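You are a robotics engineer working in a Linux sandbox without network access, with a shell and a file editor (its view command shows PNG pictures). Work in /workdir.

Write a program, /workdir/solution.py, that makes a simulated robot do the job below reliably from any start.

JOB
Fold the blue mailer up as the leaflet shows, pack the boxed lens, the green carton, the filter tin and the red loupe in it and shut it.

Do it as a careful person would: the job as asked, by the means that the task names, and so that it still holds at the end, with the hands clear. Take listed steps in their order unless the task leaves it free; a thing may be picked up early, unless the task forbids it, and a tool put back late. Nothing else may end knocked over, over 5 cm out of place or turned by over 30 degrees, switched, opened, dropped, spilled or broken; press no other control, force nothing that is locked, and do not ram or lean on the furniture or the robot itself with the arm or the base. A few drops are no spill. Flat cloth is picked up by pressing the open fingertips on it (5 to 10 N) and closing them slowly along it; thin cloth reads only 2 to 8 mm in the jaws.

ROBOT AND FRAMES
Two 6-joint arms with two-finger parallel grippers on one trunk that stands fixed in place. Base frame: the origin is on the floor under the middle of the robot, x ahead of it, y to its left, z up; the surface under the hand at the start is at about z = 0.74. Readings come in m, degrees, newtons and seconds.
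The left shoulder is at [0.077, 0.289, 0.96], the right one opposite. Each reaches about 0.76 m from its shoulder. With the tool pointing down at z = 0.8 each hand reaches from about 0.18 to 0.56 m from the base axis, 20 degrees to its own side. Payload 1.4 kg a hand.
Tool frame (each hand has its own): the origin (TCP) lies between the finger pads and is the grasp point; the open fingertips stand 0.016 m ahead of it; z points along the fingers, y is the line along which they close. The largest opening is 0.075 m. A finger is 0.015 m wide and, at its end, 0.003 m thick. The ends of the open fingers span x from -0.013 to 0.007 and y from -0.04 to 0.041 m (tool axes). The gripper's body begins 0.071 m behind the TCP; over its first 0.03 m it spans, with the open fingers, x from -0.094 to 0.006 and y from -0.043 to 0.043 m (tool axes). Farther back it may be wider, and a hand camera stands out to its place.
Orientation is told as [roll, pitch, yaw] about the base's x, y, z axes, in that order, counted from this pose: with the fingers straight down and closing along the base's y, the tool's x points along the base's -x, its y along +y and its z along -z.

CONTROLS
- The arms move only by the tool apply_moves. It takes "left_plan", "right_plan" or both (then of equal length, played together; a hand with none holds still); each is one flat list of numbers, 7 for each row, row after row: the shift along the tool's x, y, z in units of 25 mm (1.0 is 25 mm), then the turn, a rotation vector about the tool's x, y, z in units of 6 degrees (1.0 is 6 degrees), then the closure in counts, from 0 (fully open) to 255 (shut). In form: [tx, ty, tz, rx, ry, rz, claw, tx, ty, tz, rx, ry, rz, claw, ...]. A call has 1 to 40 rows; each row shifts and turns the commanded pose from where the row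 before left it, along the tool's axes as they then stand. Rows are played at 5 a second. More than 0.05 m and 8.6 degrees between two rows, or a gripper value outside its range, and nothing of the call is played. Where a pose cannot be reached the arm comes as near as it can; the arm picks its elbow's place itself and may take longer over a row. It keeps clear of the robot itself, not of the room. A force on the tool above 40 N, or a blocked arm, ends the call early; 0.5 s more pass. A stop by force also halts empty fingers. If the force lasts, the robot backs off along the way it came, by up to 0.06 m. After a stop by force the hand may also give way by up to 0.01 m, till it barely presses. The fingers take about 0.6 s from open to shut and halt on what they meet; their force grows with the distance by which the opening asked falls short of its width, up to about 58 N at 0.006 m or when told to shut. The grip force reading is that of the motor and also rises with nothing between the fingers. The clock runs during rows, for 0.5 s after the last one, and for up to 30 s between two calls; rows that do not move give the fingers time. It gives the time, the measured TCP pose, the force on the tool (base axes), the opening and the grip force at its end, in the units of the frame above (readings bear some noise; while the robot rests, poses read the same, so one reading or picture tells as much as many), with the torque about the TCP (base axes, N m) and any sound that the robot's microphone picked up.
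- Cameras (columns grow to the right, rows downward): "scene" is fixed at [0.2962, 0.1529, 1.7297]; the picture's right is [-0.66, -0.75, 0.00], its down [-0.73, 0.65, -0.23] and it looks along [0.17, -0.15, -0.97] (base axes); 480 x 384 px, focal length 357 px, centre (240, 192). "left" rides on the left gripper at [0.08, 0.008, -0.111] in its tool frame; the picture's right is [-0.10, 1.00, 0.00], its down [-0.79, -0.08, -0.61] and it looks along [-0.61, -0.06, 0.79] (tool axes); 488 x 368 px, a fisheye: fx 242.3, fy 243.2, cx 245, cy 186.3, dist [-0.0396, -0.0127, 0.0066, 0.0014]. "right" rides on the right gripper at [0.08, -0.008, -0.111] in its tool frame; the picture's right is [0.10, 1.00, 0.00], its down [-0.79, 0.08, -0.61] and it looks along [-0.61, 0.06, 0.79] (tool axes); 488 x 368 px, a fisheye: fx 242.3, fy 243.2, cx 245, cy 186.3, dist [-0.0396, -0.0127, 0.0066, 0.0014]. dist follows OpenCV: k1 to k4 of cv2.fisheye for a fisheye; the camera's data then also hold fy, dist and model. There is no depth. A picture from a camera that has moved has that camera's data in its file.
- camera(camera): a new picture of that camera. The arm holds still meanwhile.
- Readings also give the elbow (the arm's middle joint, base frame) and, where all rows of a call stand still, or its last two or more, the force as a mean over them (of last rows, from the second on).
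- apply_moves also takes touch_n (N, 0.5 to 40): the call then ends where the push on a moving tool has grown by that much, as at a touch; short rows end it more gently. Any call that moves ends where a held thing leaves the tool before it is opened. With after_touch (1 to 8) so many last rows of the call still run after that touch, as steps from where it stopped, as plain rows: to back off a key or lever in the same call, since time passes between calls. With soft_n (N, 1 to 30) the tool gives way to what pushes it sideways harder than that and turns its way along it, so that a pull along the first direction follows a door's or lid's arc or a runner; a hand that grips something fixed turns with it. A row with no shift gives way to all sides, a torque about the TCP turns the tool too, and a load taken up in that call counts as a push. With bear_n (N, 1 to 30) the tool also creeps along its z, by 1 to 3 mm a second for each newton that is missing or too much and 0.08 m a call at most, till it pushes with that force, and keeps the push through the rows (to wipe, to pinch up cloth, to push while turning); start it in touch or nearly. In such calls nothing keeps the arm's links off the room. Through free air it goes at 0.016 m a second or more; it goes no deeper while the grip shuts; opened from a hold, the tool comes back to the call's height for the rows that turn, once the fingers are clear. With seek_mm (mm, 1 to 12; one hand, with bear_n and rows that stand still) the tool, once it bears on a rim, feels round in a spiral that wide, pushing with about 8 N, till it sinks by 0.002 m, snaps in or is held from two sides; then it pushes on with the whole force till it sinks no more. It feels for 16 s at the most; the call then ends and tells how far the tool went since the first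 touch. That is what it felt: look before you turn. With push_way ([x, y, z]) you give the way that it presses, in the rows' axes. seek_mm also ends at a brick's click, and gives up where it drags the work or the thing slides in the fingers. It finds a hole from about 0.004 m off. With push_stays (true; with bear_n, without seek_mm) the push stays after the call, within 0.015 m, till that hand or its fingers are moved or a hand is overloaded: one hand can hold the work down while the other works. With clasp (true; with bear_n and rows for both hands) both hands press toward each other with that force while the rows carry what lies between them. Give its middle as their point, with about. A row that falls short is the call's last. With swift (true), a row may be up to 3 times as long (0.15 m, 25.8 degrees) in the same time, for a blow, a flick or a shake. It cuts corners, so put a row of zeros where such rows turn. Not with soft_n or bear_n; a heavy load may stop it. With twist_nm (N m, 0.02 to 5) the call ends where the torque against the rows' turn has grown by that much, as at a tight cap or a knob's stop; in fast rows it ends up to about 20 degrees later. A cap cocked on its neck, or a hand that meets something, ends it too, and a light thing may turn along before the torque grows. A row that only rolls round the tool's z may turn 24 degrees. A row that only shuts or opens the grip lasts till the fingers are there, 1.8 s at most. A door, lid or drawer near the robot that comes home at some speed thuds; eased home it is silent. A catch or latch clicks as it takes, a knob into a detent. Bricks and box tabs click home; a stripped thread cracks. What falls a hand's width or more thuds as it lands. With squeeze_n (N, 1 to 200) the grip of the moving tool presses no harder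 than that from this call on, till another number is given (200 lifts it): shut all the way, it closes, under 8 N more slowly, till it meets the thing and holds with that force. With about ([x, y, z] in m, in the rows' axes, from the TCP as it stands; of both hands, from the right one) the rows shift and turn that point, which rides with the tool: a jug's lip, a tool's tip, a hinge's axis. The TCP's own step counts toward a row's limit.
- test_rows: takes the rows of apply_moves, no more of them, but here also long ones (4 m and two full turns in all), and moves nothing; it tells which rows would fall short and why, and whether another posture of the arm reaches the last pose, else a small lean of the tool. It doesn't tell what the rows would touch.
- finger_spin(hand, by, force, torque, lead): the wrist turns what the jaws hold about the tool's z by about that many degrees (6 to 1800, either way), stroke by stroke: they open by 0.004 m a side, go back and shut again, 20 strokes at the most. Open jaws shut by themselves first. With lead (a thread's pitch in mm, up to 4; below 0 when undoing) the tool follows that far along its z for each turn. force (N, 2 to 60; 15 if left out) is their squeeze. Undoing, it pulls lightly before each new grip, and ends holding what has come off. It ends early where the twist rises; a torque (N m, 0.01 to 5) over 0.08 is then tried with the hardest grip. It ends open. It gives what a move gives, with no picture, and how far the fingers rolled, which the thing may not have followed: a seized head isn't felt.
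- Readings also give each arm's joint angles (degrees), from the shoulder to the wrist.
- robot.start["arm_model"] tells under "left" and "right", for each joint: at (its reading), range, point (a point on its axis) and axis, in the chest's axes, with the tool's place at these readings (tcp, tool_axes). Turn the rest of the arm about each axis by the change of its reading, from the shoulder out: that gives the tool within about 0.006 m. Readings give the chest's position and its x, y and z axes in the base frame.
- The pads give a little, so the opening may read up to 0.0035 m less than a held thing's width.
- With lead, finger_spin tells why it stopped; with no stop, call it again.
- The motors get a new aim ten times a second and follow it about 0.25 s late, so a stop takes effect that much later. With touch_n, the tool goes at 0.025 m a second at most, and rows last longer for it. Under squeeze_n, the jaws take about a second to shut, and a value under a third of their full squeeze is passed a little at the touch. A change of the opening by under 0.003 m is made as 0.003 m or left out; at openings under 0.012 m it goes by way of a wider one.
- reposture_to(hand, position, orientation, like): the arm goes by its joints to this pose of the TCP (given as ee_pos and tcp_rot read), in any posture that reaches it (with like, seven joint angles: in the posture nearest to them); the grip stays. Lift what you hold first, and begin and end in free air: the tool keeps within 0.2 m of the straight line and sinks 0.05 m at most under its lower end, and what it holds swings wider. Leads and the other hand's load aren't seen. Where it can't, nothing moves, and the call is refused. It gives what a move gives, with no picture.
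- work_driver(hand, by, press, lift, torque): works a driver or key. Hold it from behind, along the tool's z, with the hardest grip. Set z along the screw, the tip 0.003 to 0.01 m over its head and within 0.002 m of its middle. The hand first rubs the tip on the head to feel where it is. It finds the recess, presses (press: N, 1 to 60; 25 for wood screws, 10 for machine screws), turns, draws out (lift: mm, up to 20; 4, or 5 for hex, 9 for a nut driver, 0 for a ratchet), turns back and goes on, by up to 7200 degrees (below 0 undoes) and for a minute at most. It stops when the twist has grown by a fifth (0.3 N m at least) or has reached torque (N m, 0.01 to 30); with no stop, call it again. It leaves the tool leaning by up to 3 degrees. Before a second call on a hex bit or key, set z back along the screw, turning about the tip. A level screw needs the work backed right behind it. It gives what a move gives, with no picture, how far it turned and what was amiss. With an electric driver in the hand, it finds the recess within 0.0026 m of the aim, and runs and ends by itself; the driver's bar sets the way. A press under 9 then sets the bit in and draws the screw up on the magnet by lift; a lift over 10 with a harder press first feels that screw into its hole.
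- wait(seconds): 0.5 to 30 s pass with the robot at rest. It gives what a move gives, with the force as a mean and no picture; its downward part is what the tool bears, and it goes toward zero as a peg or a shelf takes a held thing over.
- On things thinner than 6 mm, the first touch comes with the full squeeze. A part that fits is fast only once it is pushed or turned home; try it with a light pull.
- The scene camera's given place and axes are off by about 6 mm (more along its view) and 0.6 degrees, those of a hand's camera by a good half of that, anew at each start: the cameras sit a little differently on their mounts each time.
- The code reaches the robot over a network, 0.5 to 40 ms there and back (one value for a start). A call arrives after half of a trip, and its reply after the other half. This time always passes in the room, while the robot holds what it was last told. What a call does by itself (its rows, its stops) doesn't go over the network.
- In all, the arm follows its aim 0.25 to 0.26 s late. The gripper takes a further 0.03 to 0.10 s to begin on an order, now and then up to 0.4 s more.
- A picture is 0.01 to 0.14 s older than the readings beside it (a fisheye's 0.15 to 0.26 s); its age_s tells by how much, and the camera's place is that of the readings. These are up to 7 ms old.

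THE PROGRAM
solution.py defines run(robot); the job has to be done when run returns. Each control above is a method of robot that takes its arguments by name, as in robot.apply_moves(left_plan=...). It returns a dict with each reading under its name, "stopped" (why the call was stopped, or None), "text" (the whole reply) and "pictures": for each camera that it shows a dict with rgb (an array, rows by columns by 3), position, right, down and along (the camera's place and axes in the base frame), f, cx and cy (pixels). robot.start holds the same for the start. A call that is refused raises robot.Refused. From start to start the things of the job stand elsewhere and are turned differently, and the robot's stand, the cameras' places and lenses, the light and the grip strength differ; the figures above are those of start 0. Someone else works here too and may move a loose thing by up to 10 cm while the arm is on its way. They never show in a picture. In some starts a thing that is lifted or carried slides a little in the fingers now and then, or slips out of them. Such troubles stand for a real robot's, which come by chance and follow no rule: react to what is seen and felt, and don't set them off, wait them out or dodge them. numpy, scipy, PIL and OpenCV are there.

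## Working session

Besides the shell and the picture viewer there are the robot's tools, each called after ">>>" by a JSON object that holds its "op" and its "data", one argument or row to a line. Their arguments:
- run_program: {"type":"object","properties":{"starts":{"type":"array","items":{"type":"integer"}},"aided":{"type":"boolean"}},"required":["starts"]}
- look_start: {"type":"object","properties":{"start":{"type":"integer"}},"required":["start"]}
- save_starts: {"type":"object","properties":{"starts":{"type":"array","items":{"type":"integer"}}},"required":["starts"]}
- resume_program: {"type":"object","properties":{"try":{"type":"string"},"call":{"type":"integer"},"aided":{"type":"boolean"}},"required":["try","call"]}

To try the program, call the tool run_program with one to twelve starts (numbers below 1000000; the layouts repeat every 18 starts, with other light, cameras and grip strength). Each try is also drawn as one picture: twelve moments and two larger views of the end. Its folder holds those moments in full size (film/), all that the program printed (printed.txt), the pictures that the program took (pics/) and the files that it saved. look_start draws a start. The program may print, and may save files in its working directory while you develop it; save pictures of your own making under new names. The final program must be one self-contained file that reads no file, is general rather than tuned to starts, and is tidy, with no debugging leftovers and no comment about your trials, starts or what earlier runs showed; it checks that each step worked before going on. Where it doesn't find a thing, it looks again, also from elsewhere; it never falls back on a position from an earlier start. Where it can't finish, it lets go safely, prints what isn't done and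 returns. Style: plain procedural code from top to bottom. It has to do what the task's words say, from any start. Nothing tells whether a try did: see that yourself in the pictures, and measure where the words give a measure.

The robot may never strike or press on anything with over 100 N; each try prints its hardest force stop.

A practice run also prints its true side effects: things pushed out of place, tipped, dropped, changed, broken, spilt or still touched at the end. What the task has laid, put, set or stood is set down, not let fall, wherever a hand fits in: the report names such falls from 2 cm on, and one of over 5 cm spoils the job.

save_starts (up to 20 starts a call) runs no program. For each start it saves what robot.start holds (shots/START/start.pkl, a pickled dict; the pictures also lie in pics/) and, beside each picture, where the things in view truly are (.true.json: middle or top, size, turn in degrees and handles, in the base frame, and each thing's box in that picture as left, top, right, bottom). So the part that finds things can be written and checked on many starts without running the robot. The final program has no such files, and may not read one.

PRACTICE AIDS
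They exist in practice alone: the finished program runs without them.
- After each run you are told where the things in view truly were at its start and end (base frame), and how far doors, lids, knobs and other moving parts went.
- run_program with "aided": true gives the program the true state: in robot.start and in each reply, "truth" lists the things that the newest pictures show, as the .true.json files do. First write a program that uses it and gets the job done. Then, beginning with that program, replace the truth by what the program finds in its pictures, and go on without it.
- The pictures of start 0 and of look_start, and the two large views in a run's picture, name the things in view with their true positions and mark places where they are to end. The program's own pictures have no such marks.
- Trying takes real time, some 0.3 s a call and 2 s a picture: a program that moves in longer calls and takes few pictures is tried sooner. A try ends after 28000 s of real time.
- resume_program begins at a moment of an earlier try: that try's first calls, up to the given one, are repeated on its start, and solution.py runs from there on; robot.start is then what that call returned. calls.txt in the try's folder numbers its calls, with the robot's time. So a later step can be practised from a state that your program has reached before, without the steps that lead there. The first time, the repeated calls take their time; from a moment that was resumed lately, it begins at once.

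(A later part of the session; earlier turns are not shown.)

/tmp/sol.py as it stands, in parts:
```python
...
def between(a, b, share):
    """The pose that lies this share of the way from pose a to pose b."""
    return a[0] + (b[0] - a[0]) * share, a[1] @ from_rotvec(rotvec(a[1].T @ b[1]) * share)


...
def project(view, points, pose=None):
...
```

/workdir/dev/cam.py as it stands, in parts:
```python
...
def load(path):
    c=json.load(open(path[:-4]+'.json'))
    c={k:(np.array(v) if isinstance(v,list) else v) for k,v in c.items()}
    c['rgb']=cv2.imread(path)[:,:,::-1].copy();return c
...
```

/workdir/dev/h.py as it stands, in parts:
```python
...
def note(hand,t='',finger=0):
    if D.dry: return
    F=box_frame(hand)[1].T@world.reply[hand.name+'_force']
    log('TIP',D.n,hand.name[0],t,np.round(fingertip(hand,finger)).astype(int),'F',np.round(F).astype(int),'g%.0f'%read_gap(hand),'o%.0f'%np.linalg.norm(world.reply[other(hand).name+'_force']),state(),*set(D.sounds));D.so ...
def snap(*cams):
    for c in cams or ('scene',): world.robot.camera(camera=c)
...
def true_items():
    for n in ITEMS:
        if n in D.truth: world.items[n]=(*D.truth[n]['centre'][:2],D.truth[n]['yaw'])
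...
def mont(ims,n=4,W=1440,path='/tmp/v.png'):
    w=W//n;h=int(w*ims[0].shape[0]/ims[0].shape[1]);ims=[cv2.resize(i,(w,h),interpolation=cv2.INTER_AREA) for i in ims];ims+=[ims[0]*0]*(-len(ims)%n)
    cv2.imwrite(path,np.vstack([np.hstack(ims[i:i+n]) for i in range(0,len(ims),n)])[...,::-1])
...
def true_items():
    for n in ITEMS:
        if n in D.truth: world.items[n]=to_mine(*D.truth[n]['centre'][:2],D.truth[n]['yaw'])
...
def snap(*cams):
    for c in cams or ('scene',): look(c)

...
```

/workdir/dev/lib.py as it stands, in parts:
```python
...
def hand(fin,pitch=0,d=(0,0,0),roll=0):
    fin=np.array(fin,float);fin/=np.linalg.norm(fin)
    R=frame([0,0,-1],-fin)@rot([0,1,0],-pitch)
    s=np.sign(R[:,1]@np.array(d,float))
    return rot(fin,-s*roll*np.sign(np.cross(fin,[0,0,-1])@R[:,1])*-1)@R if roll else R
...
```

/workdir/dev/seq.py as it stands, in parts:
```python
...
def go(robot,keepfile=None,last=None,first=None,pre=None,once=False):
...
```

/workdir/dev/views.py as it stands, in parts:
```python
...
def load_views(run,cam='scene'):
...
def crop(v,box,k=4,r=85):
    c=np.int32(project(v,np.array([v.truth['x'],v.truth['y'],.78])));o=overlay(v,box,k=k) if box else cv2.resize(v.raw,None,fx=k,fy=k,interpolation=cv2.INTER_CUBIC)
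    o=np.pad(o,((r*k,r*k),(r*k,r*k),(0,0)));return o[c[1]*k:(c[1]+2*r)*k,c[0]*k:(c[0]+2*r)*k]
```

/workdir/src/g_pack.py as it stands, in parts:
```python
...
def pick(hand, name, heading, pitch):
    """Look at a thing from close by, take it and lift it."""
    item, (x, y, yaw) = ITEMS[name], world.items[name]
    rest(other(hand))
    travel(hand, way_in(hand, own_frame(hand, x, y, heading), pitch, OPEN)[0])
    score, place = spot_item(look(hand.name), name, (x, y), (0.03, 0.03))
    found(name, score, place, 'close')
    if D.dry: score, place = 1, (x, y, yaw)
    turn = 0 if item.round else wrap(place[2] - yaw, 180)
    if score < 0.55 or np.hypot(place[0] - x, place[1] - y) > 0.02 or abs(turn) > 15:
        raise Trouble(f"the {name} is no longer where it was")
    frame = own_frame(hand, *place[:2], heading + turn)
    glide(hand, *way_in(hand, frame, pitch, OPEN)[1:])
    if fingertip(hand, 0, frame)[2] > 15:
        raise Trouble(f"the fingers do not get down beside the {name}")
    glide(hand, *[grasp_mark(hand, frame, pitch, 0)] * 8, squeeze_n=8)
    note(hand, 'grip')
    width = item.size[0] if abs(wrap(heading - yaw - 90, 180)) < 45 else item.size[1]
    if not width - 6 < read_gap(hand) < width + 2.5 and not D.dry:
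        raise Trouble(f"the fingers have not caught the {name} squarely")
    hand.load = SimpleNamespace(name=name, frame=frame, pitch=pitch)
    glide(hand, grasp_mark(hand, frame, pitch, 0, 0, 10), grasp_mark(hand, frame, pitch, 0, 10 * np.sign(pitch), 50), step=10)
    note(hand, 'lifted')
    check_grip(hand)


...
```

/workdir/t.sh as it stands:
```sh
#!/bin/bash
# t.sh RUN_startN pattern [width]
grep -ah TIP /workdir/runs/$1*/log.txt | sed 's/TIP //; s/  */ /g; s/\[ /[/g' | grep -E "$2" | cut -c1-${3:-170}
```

```bash
cd /workdir && ./t.sh 118_start51 "grip|lifted|set|retry|found|items|park|ODD" 170 | cut -c1-170 | tail -62 | grep -v "0\.[1-5][0-9] \[" | head -50; tail -5 runs/118_start51/printed.txt; ls runs/118_start51
```

```text
759 r set [-33 -22 13] F [0 -1 0] g44 o1 tuck=96
items lens[33 38 15] -6 t0 carton[-34 33 13] -4 t0 tin[29 -13 12] -51 t0 loupe[-423 -22 13] -1 t0
found close red loupe 0.93 [0.392 -0.402 0. ] err -1 -1 0
766 r grip [421 -20 7] F [0 0 0] g35 o0 
767 r lifted [410 -20 57] F [0 0 -2] g35 o1 
ODD 768 stopped in row 12 (right hand): the held thing left the tool; the commanded pose is now the measured one
retry PackLoupe call 768: the right arm was stopped: stopped in row 12 (right hand): the held thing left the tool; the commanded pose is now the measured one | send:106 <
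found red loupe 0.04 [0.385 -0.247 0. ] err 4 -31 0
found red loupe 0.00 [0.514 -0.561 0. ] err 133 -345 0
found red loupe 0.01 [0.741 -0.013 0. ] err 361 203 0
found red loupe 0.07 [0.423 0.046 0. ] err 42 261 0
found red loupe 0.02 [0.724 0.234 0. ] err 343 450 0
found red loupe 0.00 [0.292 0.392 0. ] err -88 608 0
retry PackLoupe call 796: the red loupe is not to be seen | find_item:33 < pack:160 l:[362. 135. 130.] g75 r:[389. -112. 172.] g75 
found red loupe 0.04 [0.385 -0.247 0. ] err 5 -31 0
found red loupe 0.01 [0.742 -0.012 0. ] err 362 204 0
found red loupe 0.00 [0.761 -0.56 0. ] err 381 -345 0
found red loupe 0.08 [0.423 0.045 0. ] err 42 260 0
found red loupe 0.02 [0.724 0.234 0. ] err 343 450 0
found red loupe 0.00 [0.293 0.391 0. ] err -87 607 0
retry PackLoupe call 823: the red loupe is not to be seen | find_item:33 < pack:160 l:[361. 133. 130.] g75 r:[389. -110. 172.] g75 
found red loupe 0.03 [0.385 -0.247 0. ] err 4 -31 0
found red loupe 0.01 [0.742 -0.012 0. ] err 361 204 0
found red loupe 0.00 [0.726 -0.561 0. ] err 345 -345 0
found red loupe 0.07 [0.426 0.042 0. ] err 46 258 0
found red loupe 0.02 [0.723 0.234 0. ] err 342 449 0
found red loupe 0.00 [0.293 0.391 0. ] err -88 607 0
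retry PackLoupe call 850: the red loupe is not to be seen | find_item:33 < pack:160 l:[361. 133. 129.] g75 r:[390. -110. 171.] g75 
found red loupe 0.04 [0.384 -0.247 0. ] err 3 -31 0
found red loupe 0.01 [0.741 -0.012 0. ] err 360 204 0
found red loupe 0.00 [0.744 -0.561 0. ] err 363 -345 0
found red loupe 0.08 [0.422 0.044 0. ] err 42 260 0
found red loupe 0.01 [0.722 0.234 0. ] err 342 449 0
found red loupe 0.00 [0.292 0.393 0. ] err -88 609 0
retry PackLoupe call 878: the red loupe is not to be seen | find_item:33 < pack:160 l:[361. 132. 130.] g75 r:[389. -111. 171.] g75 
found red loupe 0.04 [0.384 -0.247 0. ] err 4 -31 0
found red loupe 0.01 [0.741 -0.012 0. ] err 361 204 0
found red loupe 0.00 [0.751 -0.561 0. ] err 370 -346 0
found red loupe 0.07 [0.422 0.044 0. ] err 42 259 0
found red loupe 0.02 [0.723 0.234 0. ] err 342 450 0
found red loupe 0.00 [0.292 0.391 0. ] err -88 607 0
retry PackLoupe call 905: the red loupe is not to be seen | find_item:33 < pack:160 l:[361. 134. 131.] g75 r:[390. -110. 171.] g75 
Trying to pack the red loupe: the red loupe is not to be seen.
Trying to pack the red loupe: the red loupe is not to be seen.
Trying to pack the red loupe: the red loupe is not to be seen.
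Trying to pack the red loupe: the red loupe is not to be seen.
Trying to pack the red loupe: the red loupe is not to be seen.
calls.txt
film
film.png
keep_ClearCarto.pkl
keep_ClearLens.pkl
keep_ClearLoupe.pkl
keep_ClearTin.pkl
keep_CreasFrontWall.pkl
keep_CreasLeftSide.pkl
keep_CreasRightSide.pkl
keep_FindCarto.pkl
keep_FindLens.pkl
keep_FindLoupe.pkl
keep_FindTin.pkl
keep_FoldBackWall.pkl
keep_FoldFrontWall.pkl
keep_FoldLeftBackEar.pkl
keep_FoldLeftFrontEar.pkl
keep_FoldLidWings.pkl
keep_FoldRightBackEar.pkl
keep_FoldRightFrontEar.pkl
keep_FoldTuckFlap.pkl
keep_LockLeftSide.pkl
keep_LockRightSide.pkl
keep_MeasuArms.pkl
keep_PackCarto.pkl
keep_PackLens.pkl
keep_PackTin.pkl
keep_SlideMailePlace.pkl
keep_StraiMaile.pkl
keep_TurnMaile.pkl
log.txt
pics
pics.pkl
printed.txt
solution.py
```

```bash
cd /workdir && grep -a "held thing left" runs/1*/log.txt | grep retry | sed 's/the . arm was stopped.*one |//; s/the [a-z]* arm was stopped: stopped in//; s/: the held thing left.*one | send:[0-9]* <//' | cut -c1-200; grep -aH "slipped out" runs/1*/log.txt | cut -c1-200; sed -n '766,770p' runs/118_start51/calls.txt | cut -c1-300
```

```text
runs/106_start18/log.txt:TIP retry ClearLoupe call 176:  row 7 (right hand) send:85 < glide:119 < pick:88 < park:140 < clear_away:152 l:[ 325. -326.  168.] g75 r:[295.  44.  52.] g19 
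runs/110_start40/log.txt:TIP retry ClearCarto call 178:  row 9 (left hand) send:85 < glide:118 < put_down:97 < park:142 < clear_away:153 l:[375.  -6.  23.] g17 r:[388. -40. 166.] g18 
runs/118_start48/log.txt:TIP retry PackLoupe call 675:  row 8 (right hand) send:85 < travel:214 < lower_into_mailer:114 < pack:166 l:[ 359. -105.  166.] g62 r:[280. -14.  83.] g31 
runs/118_start49/log.txt:TIP retry PackLens call 683:  row 5 (left hand) send:85 < glide:123 < lower_into_mailer:116 < pack:166 l:[ 34. -19.  88.] g38 r:[ 362. -110.  176.] g61 tuck=88
runs/118_start51/log.txt:TIP retry ClearCarto call 167:  row 16 (left hand) send:85 < travel:214 < put_down:96 < park:142 < clear_away:153 l:[448.  13.  79.] g43 r:[336.   3. 173.] g0 
runs/118_start51/log.txt:TIP retry PackCarto call 718:  row 9 (left hand) send:85 < travel:214 < lower_into_mailer:114 < pack:166 l:[156. 210. 280.] g37 r:[ 389. -105.  171.] g61 
runs/118_start51/log.txt:TIP retry PackCarto call 731:  row 1 (left hand) send:85 < travel:214 < lower_into_mailer:114 < pack:166 l:[243. 201.  57.] g26 r:[ 388. -104.  170.] g75 
runs/118_start51/log.txt:TIP retry PackLoupe call 768:  row 12 (right hand) send:85 < travel:214 < lower_into_mailer:114 < pack:166 l:[ 343. -128.  172.] g62 r:[235. -14.  98.] g2 
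766 1630.8 s apply_moves
767 1632.7 s apply_moves
768 1637.5 s apply_moves
769 1639.2 s apply_moves
770 1641.2 s apply_moves
```

```bash
cd /workdir && ./t.sh 118_start51 "grip|lifted|set |retry|found.*(carton|lens)|items|park|carton" 150 | grep -v "loupe is not" | cut -c1-150 | head -42; ./t.sh 118_start48 "grip|lifted|set |retry|loupe" 150 | tail -11 | cut -c1-150
```

```text
found boxed lens 0.84 [0.568 0.234 252. ] err 2 1 2
found green carton 0.93 [0.455 0.24 136. ] err -0 0 -0
park boxed lens 64.7160519275134 left 342 15 [0.39 0.4 0.741] -30
found close boxed lens 0.93 [0.567 0.232 250. ] err 1 -1 -0
156 l grip [314 67 8] F [0 -1 0] g51 o1 
157 l lifted [314 53 53] F [0 0 0] g51 o1 
park green carton 63.42869823851258 left 406 30 [0.57 0.4 0.741] 60
found close green carton 0.98 [0.455 0.238 134. ] err 0 -2 -2
165 l grip [284 -42 5] F [-1 1 1] g55 o1 
166 l lifted [275 -49 55] F [1 0 -1] g55 o1 
retry ClearCarto call 167: the left arm was stopped: stopped in row 16 (left hand): the held thing left the tool; the commanded pose is now the measur
found green carton 0.04 [0.249 0.268 94. ] err -299 -73 -51
found green carton 0.02 [0.41 0.398 61. ] err -138 57 -84
found green carton 0.03 [0.237 0.31 93. ] err -310 -31 -52
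found green carton 0.03 [0.25 0.023 93. ] err -298 -319 -52
found green carton 0.98 [0.549 0.343 146. ] err 2 2 1
park filter tin 64.5 right -40 30 [0.57 -0.4 0.741] 0
188 r grip [179 281 10] F [0 -1 1] g44 o1 
189 r lifted [177 266 50] F [0 0 -1] g44 o1 
park red loupe 66.91635352596435 right -40 0 [0.39 -0.4 0.741] -60
197 r grip [221 112 6] F [-1 -1 0] g36 o1 
198 r lifted [223 108 53] F [0 0 -1] g36 o1 
329 r lifted [179 -2 132] F [3 1 0] g2 o18 back=33 lid=11 tuck=77
retry FoldRightFrontEar call 429: the fingers have not caught the card | demand:31 < demand:10 < pinch:19 < hold_front:208 < fold_front_ear:248 < in_t
found close boxed lens 0.92 [0.384 0.405 240. ] err 3 2 -0
706 l grip [383 -48 3] F [-1 -1 0] g51 o1 
707 l lifted [389 -55 56] F [0 0 -1] g51 o2 
709 l set [32 27 9] F [1 -2 0] g51 o1 
items lens[27 36 15] -1 t0 carton[321 129 10] 56 t0 tin[-420 165 9] 71 t0 loupe[-424 -14 13] 0 t0
green carton 45.7 left 416 43
found close green carton 0.97 [0.55 0.34 146. ] err 3 -1 1
716 l grip [321 119 7] F [1 -2 0] g55 o1 
717 l lifted [312 115 57] F [0 1 0] g55 o1 
retry PackCarto call 718: the left arm was stopped: stopped in row 9 (left hand): the held thing left the tool; the commanded pose is now the measured
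found green carton 0.94 [0.641 0.25 75. ] err -0 -2 -2
green carton 45.7 left 345 43
found close green carton 0.93 [0.641 0.252 76. ] err 0 1 -1
729 l grip [241 211 7] F [0 -2 0] g55 o1 heard: thud thud
730 l lifted [244 201 52] F [-1 1 0] g55 o1 
retry PackCarto call 731: the left arm was stopped: stopped in row 1 (left hand): the held thing left the tool; the commanded pose is now the measured
found green carton 0.31 [0.63 0.235 150. ] err 0 -20 74
found green carton 0.98 [0.63 0.254 77. ] err 1 -0 1
found red loupe 0.18 [0.384 -0.326 0. ] err -15 -11 0
found red loupe 0.08 [0.41 0.041 0. ] err 11 356 0
found red loupe 0.03 [0.382 -0.35 0. ] err -17 -35 0
found red loupe 0.96 [0.399 -0.314 0. ] err 0 1 0
red loupe 47.3 right -80 27
found close red loupe 0.94 [0.399 -0.314 0. ] err -0 1 0
695 r grip [319 -18 4] F [-1 0 1] g36 o1 
696 r lifted [307 -19 56] F [-1 0 -1] g36 o0 
698 r set [32 -21 10] F [1 -1 1] g36 o0 tuck=96
items lens[36 38 14] -3 t0 carton[-31 34 12] -2 t0 tin[30 -16 11] -11 t0 loupe[-32 -14 15] -12 t0
items lens[36 38 14] -3 t0 carton[-31 34 12] -2 t0 tin[30 -16 11] -11 t0 loupe[-32 -14 15] -12 t0
```

View /workdir/runs/118_start51/film.png

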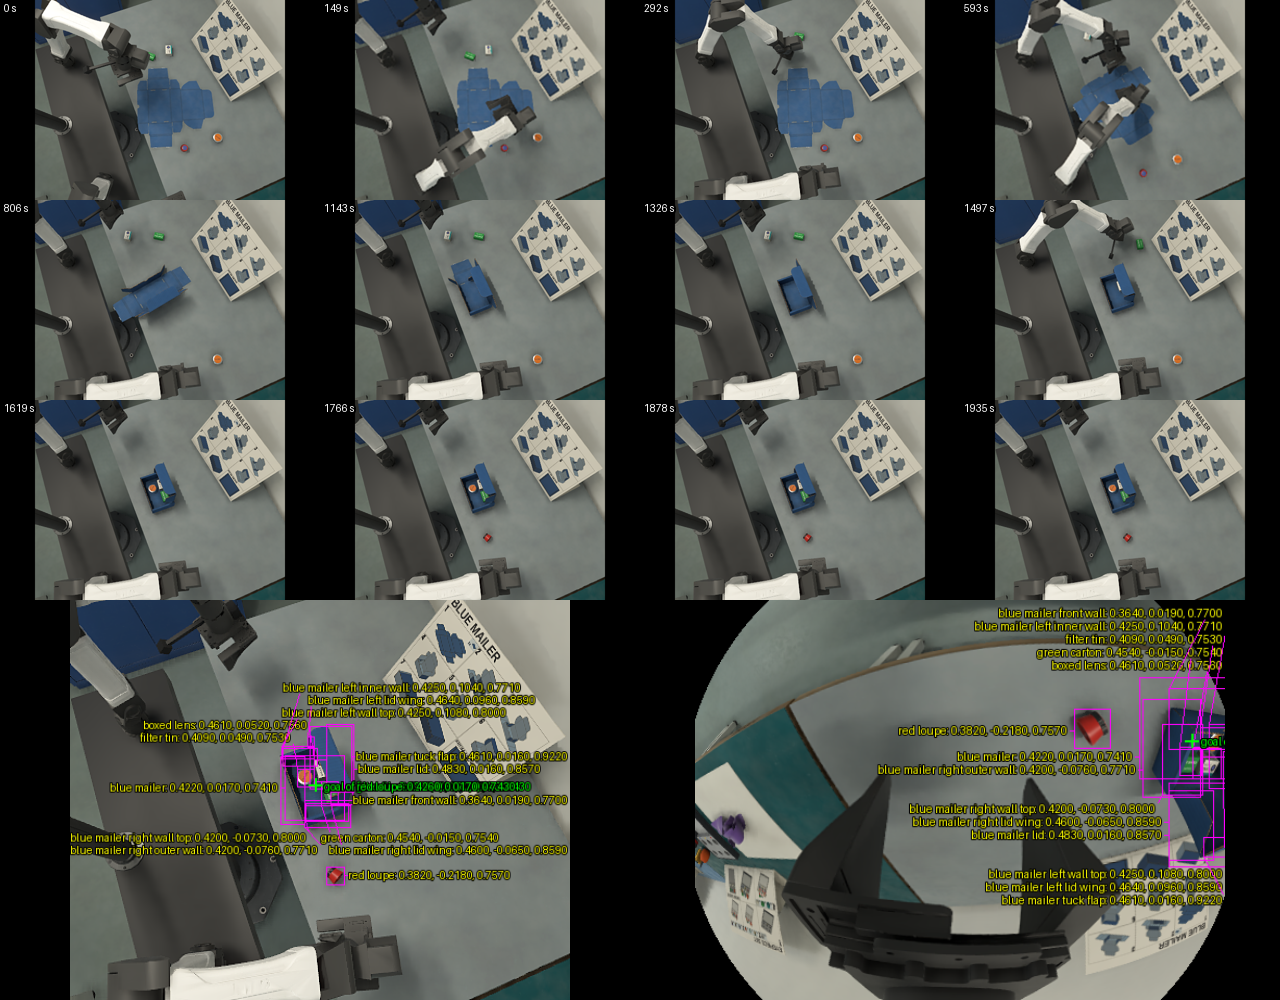

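```bash
cd /workdir && cat dev/views.py | head -30; cat > /tmp/a.py <<'E'
import pickle,numpy as np,cv2
P=pickle.load(open('/workdir/runs/118_start51/pics.pkl','rb'))
L=[p for p in P if p['n']>768][:4]
for p in L: print(p['n'],p['cam'],[ (t['name'],t.get('tilt'),t.get('box')) for t in p['truth'] if 'loupe' in t['name']])
ims=[]
for p in L:
    t=[t for t in p['truth'] if 'loupe' in t['name']]
    if t:
        b=t[0]['box'];x,y=int((b[0]+b[2])/2),int((b[1]+b[3])/2);r=int(max(b[2]-b[0],b[3]-b[1]))
        im=np.pad(p['pic']['rgb'],((200,200),(200,200),(0,0)))[y+200-r:y+200+r,x+200-r:x+200+r];ims.append(cv2.resize(im,(300,300),interpolation=cv2.INTER_CUBIC))
cv2.imwrite('/tmp/v.png',np.hstack(ims)[...,::-1])
E
python3 /tmp/a.py
```

```text
exec(open('/workdir/dev/h.py').read())
def load_views(run,cam='scene'):
    out=[]
    for p in pickle.load(open(glob.glob(f'/workdir/runs/{run}/pics.pkl')[0],'rb')):
        if 'view' not in p or (cam and p['cam'] not in cam): continue
        v=SimpleNamespace(**p['view']);v.rgb=cv2.GaussianBlur(np.float32(p['pic']['rgb']),(0,0),.6);sh=v.rgb.shape[:2]
        v.free=np.float32(np.unpackbits(p['free'])[:sh[0]*sh[1]].reshape(sh));v.blue=(v.rgb[...,2]-v.rgb[...,0])/(v.rgb.sum(2)+30)
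        if p['cam']=='scene': v.votes=blue_votes(v)
        v.tag,v.n,v.cam,v.prior,v.items,v.raw=p['tag'],p['n'],p['cam'],p['box'],p['items'],p['pic']['rgb'];v.truth=v.true_items=None;v.reply=p['reply']
        if p['gauge'] and p['truth']:
            world.gauge=p['gauge'];D.truth=p['all'];D.fresh={t['name'].replace('blue mailer ','') for t in p['truth']};v.truth=truth_box();v.fresh=D.fresh
            v.true_items={n:to_mine(*D.truth[n]['centre'][:2],D.truth[n]['yaw']) for n in ITEMS if n in D.truth}
        out.append(v)
    return out
def crop(v,box,k=4,r=85):
    c=np.int32(project(v,np.array([v.truth['x'],v.truth['y'],.78])));o=overlay(v,box,k=k) if box else cv2.resize(v.raw,None,fx=k,fy=k,interpolation=cv2.INTER_CUBIC)
    o=np.pad(o,((r*k,r*k),(r*k,r*k),(0,0)));return o[c[1]*k:(c[1]+2*r)*k,c[0]*k:(c[0]+2*r)*k]
774 scene [('red loupe', 98, None)]
775 scene [('red loupe', 98, None)]
777 right [('red loupe', 98, None)]
779 right [('red loupe', 98, None)]Traceback (most recent call last):
  File "/tmp/a.py", line 9, in <module>
    b=t[0]['box'];x,y=int((b[0]+b[2])/2),int((b[1]+b[3])/2);r=int(max(b[2]-b[0],b[3]-b[1]))
      ~~~~^^^^^^^
KeyError: 'box'
```

View /tmp/v.png

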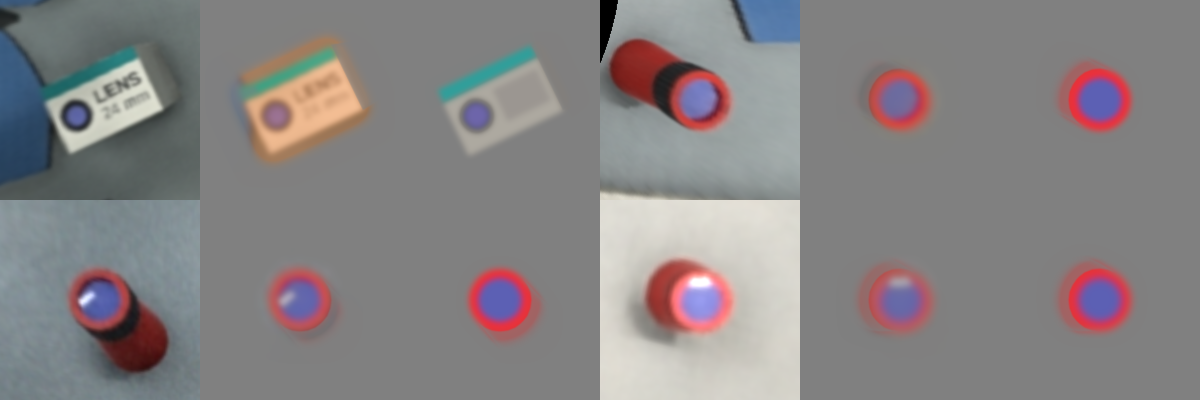

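```bash
cd /workdir && cat > /tmp/a.py <<'E'
exec(open('/workdir/dev/views.py').read())
ims=[]
for run,n0,name in (('118_start51',768,'red loupe'),('118_start49',683,'boxed lens')):
    V=[v for v in load_views(run,None) if v.n>n0 and v.true_items and name in v.fresh][:4]
    for v in V:
        c=np.array([*v.true_items[name][:2],.755]);p=np.int32(project(v,c));r=int(v.focal[0]*(.05 if 'loupe' in name else .09)/np.linalg.norm(c-v.t))
        im=np.pad(v.raw,((300,300),(300,300),(0,0)))[p[1]+300-r:p[1]+300+r,p[0]+300-r:p[0]+300+r];ims.append(cv2.resize(im,(250,250),interpolation=cv2.INTER_CUBIC))
mont(ims,4,1000)
E
python3 /tmp/a.py
```

```text
(no output)
```

View /tmp/v.png

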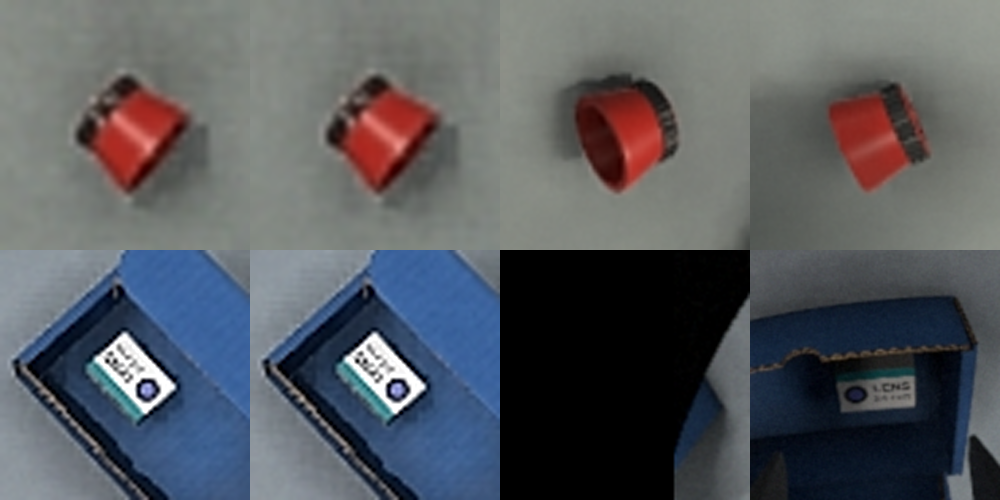

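```bash
cd /workdir && sed -i 's/\* 8, squeeze_n=8)/* 8, squeeze_n=GRIP)/; s/^# -* packing and shutting$/&\n\nGRIP = 8        # N with which a thing is held\n/' src/g_pack.py && head -6 src/g_pack.py && grep -a "keep StraiMaile" runs/118_start51/log.txt | cut -c1-50 && cat > solution.py <<'E'
exec(open('/workdir/dev/seq.py').read())
GRIP=25
def run(robot): go(robot,('118_start51','StraiMaile'),last='PackLoupe')
E
./t.sh 118_start49 "found" | tail -8
```

```text
# ---------------------------------------------------------------- packing and shutting

GRIP = 8        # N with which a thing is held


def look_over(x, y):
TIP == keep StraiMaile call 702 
found boxed lens 0.14 [0.336 -0.046 90. ] err -52 -86 -0
found boxed lens 0.05 [0.325 0.083 25. ] err -63 43 -65
found boxed lens 0.22 [0.678 -0.024 290. ] err 290 -64 20
found boxed lens 0.04 [0.398 -0.084 182. ] err 11 -123 -88
found boxed lens 0.16 [0.663 0.008 250. ] err 276 -32 -20
found boxed lens 0.10 [0.384 0.405 141. ] err -3 365 51
found boxed lens 0.09 [0.675 0.31 201. ] err 288 270 -69
found boxed lens 0.24 [0.398 -0.562 146. ] err 10 -602 56
```

>>> {"op": "resume_program", "data": {
  "try": "118_start51",
  "call": 702,
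  "aided": true
}}

```text
start 51: the program ran to its end; ended at 1689 s after 93 calls; force stops 0; side effects: none; picture: runs/119_start51/film.png
truly, at the start (base frame, m): blue mailer middle [0.409, -0.049, 0.741], turned -109.0 degrees; boxed lens middle [0.576, 0.228, 0.753], turned -111.0 degrees; blue mailer inside top [0.413, -0.05, 0.743], turned -109.0 degrees; green carton middle [0.465, 0.236, 0.751], turned 135.0 degrees; filter tin middle [0.616, -0.313, 0.75], turned -62.0 degrees; red loupe middle [0.442, -0.297, 0.754], turned 111.0 degrees; blue mailer left front ear middle [0.366, 0.09, 0.741], turned to -0.0 degrees (shut 90.0, open 0.0); blue mailer front wall middle [0.326, -0.02, 0.741], turned to 0.0 degrees (shut 90.0, open 0.0); blue mailer left outer wall middle [0.45, 0.067, 0.741], turned to -0.0 degrees (shut 90.0, open 0.0); blue mailer left wall top middle [0.46, 0.098, 0.741], turned to 0.0 degrees (shut 90.0, open 0.0); blue mailer right front ear middle [0.289, -0.13, 0.741], turned to -0.0 degrees (shut 90.0, open 0.0); blue mailer left inner wall middle [0.471, 0.128, 0.741], turned to 0.0 degrees (shut 90.0, open 0.0); blue mailer right outer wall middle [0.369, -0.164, 0.741], turned to -0.0 degrees (shut 90.0, open 0.0); blue mailer left back ear middle [0.529, 0.032, 0.741], turned to 0.0 degrees (shut 90.0, open 0.0); blue mailer back wall middle [0.493, -0.078, 0.741], turned to -0.0 degrees (shut 90.0, open 0.0); blue mailer right inner wall middle [0.348, -0.225, 0.741], turned to 0.0 degrees (shut 90.0, open 0.0)
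truly, at the end (base frame, m): blue mailer middle [0.338, 0.235, 0.741], turned -105.0 degrees; green carton middle [0.622, 0.242, 0.751], turned 85.0 degrees; filter tin middle [0.569, -0.405, 0.75], turned -21.0 degrees; red loupe middle [0.39, -0.403, 0.754], turned 88.0 degrees; blue mailer tuck flap middle [0.345, 0.233, 0.909], turned to 80.3 degrees (shut 90.0, open 0.0); blue mailer left inner wall middle [0.36, 0.318, 0.771], turned to 89.7 degrees (shut 90.0, open 0.0); blue mailer lid middle [0.383, 0.223, 0.855], turned to 14.4 degrees (shut 90.0, open 0.0); blue mailer front wall middle [0.281, 0.249, 0.77], turned to 90.3 degrees (shut 90.0, open 0.0); blue mailer right lid wing middle [0.344, 0.153, 0.852], turned to 102.9 degrees (shut 90.0, open 0.0); blue mailer back wall middle [0.395, 0.22, 0.771], turned to 89.1 degrees (shut 90.0, open 0.0); blue mailer right wall top middle [0.315, 0.147, 0.8], turned to 86.7 degrees (shut 90.0, open 0.0); blue mailer right outer wall middle [0.314, 0.144, 0.771], turned to 89.5 degrees (shut 90.0, open 0.0)
truly, parts that move: blue mailer left front ear turns from 90 (shut) to 0 (open) degrees: -0 at the start, -72.6 to 170 on the way, 89.5 at the end; blue mailer front wall turns from 90 (shut) to 0 (open) degrees: 0 at the start, 0 to 160.6 on the way, 90.3 at the end; blue mailer left outer wall turns from 90 (shut) to 0 (open) degrees: -0 at the start, -0 to 90.8 on the way, 89.5 at the end; blue mailer left wall top turns from 90 (shut) to 0 (open) degrees: 0 at the start, 0 to 98.4 on the way, 89.5 at the end; blue mailer right front ear turns from 90 (shut) to 0 (open) degrees: -0 at the start, -72.6 to 170.2 on the way, 89.5 at the end; blue mailer left inner wall turns from 90 (shut) to 0 (open) degrees: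 0 at the start, 0 to 110.5 on the way, 89.7 at the end; blue mailer right outer wall turns from 90 (shut) to 0 (open) degrees: -0 at the start, -0.8 to 90.6 on the way, 89.5 at the end; blue mailer left back ear turns from 90 (shut) to 0 (open) degrees: 0 at the start, 0 to 172 on the way, 89.5 at the end
Trying to pack the green carton: the left arm was stopped: stopped in row 7 (left hand): the held thing left the tool; the commanded pose is now the measured one.
Trying to pack the green carton: the left arm was stopped: stopped in row 1 (left hand): the held thing left the tool; the commanded pose is now the measured one.
Trying to pack the green carton: the green carton does not get down into the mailer.
Trying to pack the green carton: a pose is out of the left arm's reach.
Trying to pack the green carton: a pose is out of the left arm's reach.
Trying to pack the green carton: a pose is out of the left arm's reach.
```

```bash
cd /workdir && ./t.sh 119_start51 "." 210 | cut -c1-210 | sed 's/the commanded pose is now the measured one//' | head -36; ./t.sh 118_start47 "grip|lifted|set |retry|carton|out" 170 | tail -22 | cut -c1-170 | head -14
```

```text
boxed lens 45.7 left 330 43
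found close boxed lens 0.92 [0.384 0.405 240. ] err 3 2 -0
707 l grip [383 -48 4] F [0 0 0] g50 o1 front=91 back=90 tuck=86 fearR=90 bearR=90 outerR=90 topR=87 innerR=92 wingR=103 fearL=90 bearL=90 outerL=90 topL=90 innerL=90 wingL=103 X=420 Y=17 yaw=-91
708 l lifted [389 -54 56] F [0 0 -1] g50 o1 
710 l set [32 27 9] F [2 -2 0] g50 o1 
711 l out [31 -21 111] F [0 1 0] g58 o1 tuck=84 wingL=97
seen 0.82 n0 x+3.3 y-0.6 yaw-0.8
== keep PackLens call 713 
items lens[27 38 15] -2 t0 carton[320 131 10] 56 t0 tin[-421 163 9] 71 t0 loupe[-424 -16 13] -0 t0
green carton 45.7 left 416 43
found close green carton 0.96 [0.55 0.34 146. ] err 2 -1 1
717 l grip [320 122 7] F [0 0 0] g54 o1 
718 l lifted [311 111 53] F [0 -1 -1] g54 o1 
ODD 719 stopped in row 7 (left hand): the held thing left the tool; 
retry PackCarto call 719: the left arm was stopped: stopped in row 7 (left hand): the held thing left the tool;  | send:106 < send:85 < travel:214 < lower_into_mailer:1
seen 0.81 n0 x+3.4 y-0.6 yaw-0.7
found green carton 0.95 [0.633 0.248 84. ] err 0 1 -1
green carton 45.7 left 354 43
found close green carton 0.93 [0.63 0.248 85. ] err -3 -0 -0
729 l grip [233 204 8] F [1 0 0] g54 o1 heard: thud thud
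730 l lifted [234 192 53] F [-1 1 0] g55 o1 
ODD 731 stopped in row 1 (left hand): the held thing left the tool; 
retry PackCarto call 731: the left arm was stopped: stopped in row 1 (left hand): the held thing left the tool;  | send:106 < send:85 < travel:214 < lower_into_mailer:1
seen 0.82 n0 x+3.4 y-0.5 yaw-0.7
found green carton 0.96 [0.619 0.25 85. ] err 0 -0 -0
green carton 45.7 left 355 43
found close green carton 0.95 [0.617 0.249 86. ] err -2 -1 1
741 l grip [233 190 9] F [0 -1 1] g54 o1 
742 l lifted [234 177 54] F [0 1 -1] g54 o0 
resync left 3
745 l set [-39 38 27] F [3 -5 7] g54 o1 back=88 lid=7 tuck=102 wingR=100 X=425 tilt=21
retry PackCarto call 745: the green carton does not get down into the mailer | lower_into_mailer:123 < pack:169 l:[-39. 38. 27.] g54 r:[387. -107. 171.] g75 
seen 0.57 n0 x+2.1 y-0.2 yaw-179.8 lid-14(14)
found green carton 0.96 [0.618 0.25 86. ] err 0 -0 -0
green carton 36.08825057063913 left 356 43
found close green carton 0.78 [0.616 0.25 86. ] err -2 -1 -0
685 l lifted [393 165 50] F [-1 -1 0] g55 o1 
687 l set [-45 39 31] F [1 -3 6] g55 o2 lid=-1 tuck=94 wingR=96 X=406 Y=10 yaw=-86 tilt=15
retry PackCarto call 687: the green carton does not get down into the mailer | lower_into_mailer:120 < pack:166 l:[-45. 39. 31.] g55 r:[366. -105. 169.] g62 
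found green carton 0.92 [0.587 0.415 331. ] err 1 1 1
green carton 45.7 left 421 43
found close green carton 0.89 [0.587 0.414 330. ] err 2 -0 -0
700 l grip [458 148 6] F [0 -1 1] g55 o1 lid=1 tuck=74 wingR=98 X=388 Y=-11 yaw=-95 tilt=0
701 l lifted [446 139 48] F [0 0 -1] g55 o1 
703 l set [-35 32 17] F [0 -2 2] g55 o1 tuck=94 wingR=89
704 l out [-31 -19 110] F [0 0 -1] g62 o1 tuck=86 wingR=86
items lens[47 33 15] -1 t0 carton[-21 33 13] 1 t0 tin[-336 237 9] 15 t0 loupe[-359 58 13] 34 t0
710 r grip [351 227 7] F [0 0 1] g44 o1 
711 r lifted [343 220 53] F [0 1 -1] g44 o2 
713 r set [-34 -20 13] F [1 -1 1] g44 o1 tuck=94
```

View /workdir/runs/119_start51/film.png

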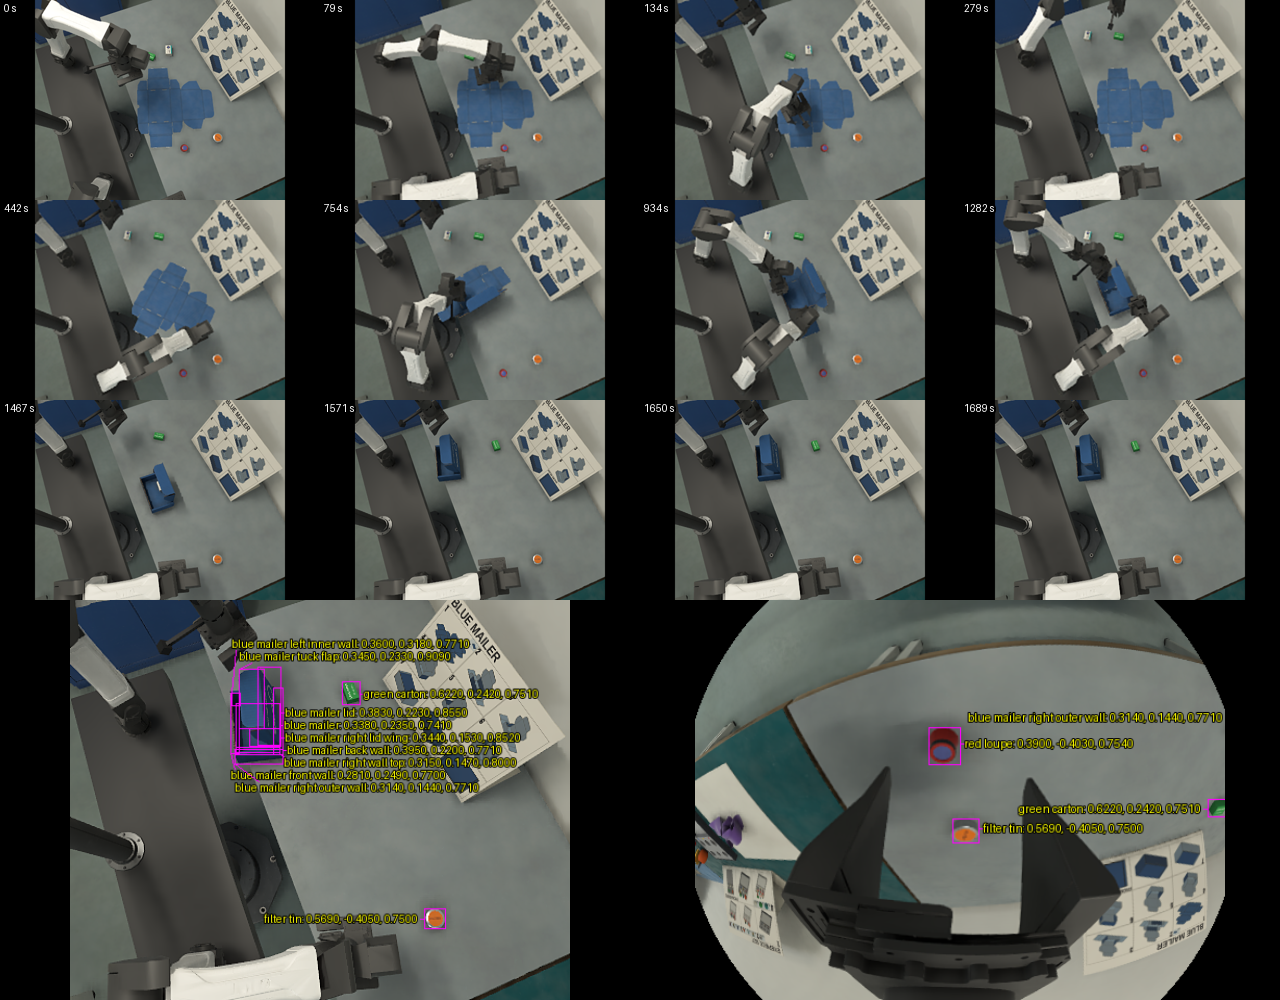

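```bash
cd /workdir && grep -a "keep PackLens" runs/118_start47/log.txt | cut -c1-50 && cat > solution.py <<'E'
exec(open('/workdir/dev/seq.py').read())
_low=lower_into_mailer
def lower_into_mailer(hand):
    global glide
    g0=glide
    def g1(hand,*marks,**k):
        snap('scene');note(hand,'top')
        for m in marks:
            for s in(.5,1):
                g0(hand,(*between(hand.aim,m,s),*m[2:]),**k);snap('scene');note(hand,'in')
        snap('right');raise KeyError
    glide=g1
    _low(hand)
def run(robot): go(robot,('118_start47','PackLens'),last='PackCarto')
E
```

```text
TIP == keep PackLens call 680 
```

>>> {"op": "resume_program", "data": {
  "try": "118_start47",
  "call": 680,
  "aided": true
}}

```text
start 47: the program ran to its end; ended at 1408 s after 25 calls; force stops 1, the hardest at 40 N; side effects: wipes carton is still touched; mailer right dust is still touched; mailer right inner is still touched; picture: runs/120_start47/film.png
truly, at the start (base frame, m): blue mailer middle [0.486, -0.035, 0.741], turned 75.0 degrees; boxed lens middle [0.336, 0.29, 0.753], turned -96.0 degrees; blue mailer inside top [0.482, -0.034, 0.743], turned 75.0 degrees; green carton middle [0.622, 0.265, 0.751], turned -84.0 degrees; filter tin middle [0.637, -0.287, 0.75], turned -132.0 degrees; red loupe middle [0.415, -0.309, 0.754], turned 77.0 degrees; blue mailer right lid wing middle [0.343, 0.111, 0.741], turned to 0.0 degrees (shut 90.0, open 0.0); blue mailer tuck flap middle [0.238, 0.032, 0.741], turned to -0.0 degrees (shut 90.0, open 0.0); blue mailer lid middle [0.317, 0.011, 0.741], turned to -0.0 degrees (shut 90.0, open 0.0); blue mailer left lid wing middle [0.289, -0.089, 0.741], turned to 0.0 degrees (shut 90.0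, open 0.0); blue mailer right back ear middle [0.432, 0.1, 0.741], turned to 0.0 degrees (shut 90.0, open 0.0); blue mailer left back ear middle [0.372, -0.124, 0.741], turned to 0.0 degrees (shut 90.0, open 0.0); blue mailer back wall middle [0.401, -0.012, 0.741], turned to -0.0 degrees (shut 90.0, open 0.0); blue mailer left wall top middle [0.445, -0.184, 0.741], turned to 0.0 degrees (shut 90.0, open 0.0); blue mailer left inner wall middle [0.437, -0.215, 0.741], turned to 0.0 degrees (shut 90.0, open 0.0); blue mailer left outer wall middle [0.454, -0.153, 0.741], turned to -0.0 degrees (shut 90.0, open 0.0)
truly, at the end (base frame, m): blue mailer middle [0.404, 0.009, 0.758], turned -86.0 degrees; boxed lens middle [0.44, 0.041, 0.762], turned -87.0 degrees; green carton middle [0.452, -0.034, 0.77], turned -86.0 degrees; filter tin middle [0.582, -0.387, 0.75], turned -82.0 degrees; red loupe middle [0.402, -0.389, 0.754], turned 117.0 degrees; blue mailer right inner wall middle [0.419, -0.076, 0.787], turned to 98.8 degrees (shut 90.0, open 0.0); blue mailer right outer wall middle [0.419, -0.083, 0.786], turned to 89.6 degrees (shut 90.0, open 0.0); blue mailer right wall top middle [0.427, -0.079, 0.814], turned to 80.3 degrees (shut 90.0, open 0.0); blue mailer back wall middle [0.469, 0.014, 0.769], turned to 88.5 degrees (shut 90.0, open 0.0); blue mailer front wall middle [0.355, 0.005, 0.801], turned to 90.2 degrees (shut 90.0, open 0.0); blue mailer right lid wing middle [0.482, -0.065, 0.859], turned to 95.9 degrees (shut 90.0, open 0.0); blue mailer lid middle [0.495, 0.017, 0.851], turned to -0.8 degrees (shut 90.0, open 0.0); blue mailer left inner wall middle [0.405, 0.096, 0.786], turned to 89.1 degrees (shut 90.0, open 0.0); blue mailer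 left wall top middle [0.412, 0.1, 0.813], turned to 90.2 degrees (shut 90.0, open 0.0); blue mailer left outer wall middle [0.404, 0.103, 0.786], turned to 89.5 degrees (shut 90.0, open 0.0); blue mailer tuck flap middle [0.489, 0.016, 0.912], turned to 93.7 degrees (shut 90.0, open 0.0)
truly, parts that move: blue mailer right lid wing turns from 90 (shut) to 0 (open) degrees: 0 at the start, -0.6 to 172 on the way, 95.9 at the end; blue mailer tuck flap turns from 90 (shut) to 0 (open) degrees: -0 at the start, -0 to 172 on the way, 93.7 at the end; blue mailer lid turns from 90 (shut) to 0 (open) degrees: -0 at the start, -0.8 to 14.6 on the way, -0.8 at the end; blue mailer left lid wing turns from 90 (shut) to 0 (open) degrees: 0 at the start, -1.7 to 172 on the way, 96.9 at the end; blue mailer right back ear turns from 90 (shut) to 0 (open) degrees: 0 at the start, 0 to 172 on the way, 89.5 at the end; blue mailer left back ear turns from 90 (shut) to 0 (open) degrees: 0 at the start, -0.1 to 172 on the way, 89.5 at the end; blue mailer back wall turns from 90 (shut) to 0 (open) degrees: -0 at the start, -0.2 to 133.8 on the way, 88.5 at the end; blue mailer left wall top turns from 90 (shut) to 0 (open) degrees: 0 at the start, -0.3 to 98.9 on the way, 90.2 at the end
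```

```bash
cd /workdir && ./t.sh 120_start47 " top | in " 170 | cut -c1-170; cat > /tmp/a.py <<'E'
exec(open('/workdir/dev/views.py').read())
V=load_views('120_start47',None)
ims=[crop(v,None,4,60) for v in V if v.cam=='scene'][-7:]+[cv2.resize(V[-1].raw[:,60:428],(480,480))]
mont(ims,4,1400)
E
python3 /tmp/a.py
```

```text
688 l top [-31 -20 111] F [0 1 0] g55 o1 lid=2 tuck=94
690 l in [-33 -20 81] F [-1 -1 1] g55 o1 
692 l in [-33 -19 53] F [0 1 1] g55 o0 tuck=110
694 l in [-32 -8 38] F [1 -1 1] g55 o1 tilt=4
696 l in [-39 8 34] F [2 -2 5] g55 o1 lid=0 wingR=98 tilt=6
698 l in [-44 24 35] F [1 -2 4] g55 o1 wingR=96 X=403 tilt=11
700 l in [-43 35 33] F [2 -4 6] g55 o1 tilt=15
702 l in [-44 37 32] F [2 -3 6] g55 o1 Y=11 yaw=-86
704 l in [-45 39 31] F [2 -3 6] g55 o1 Y=9
```

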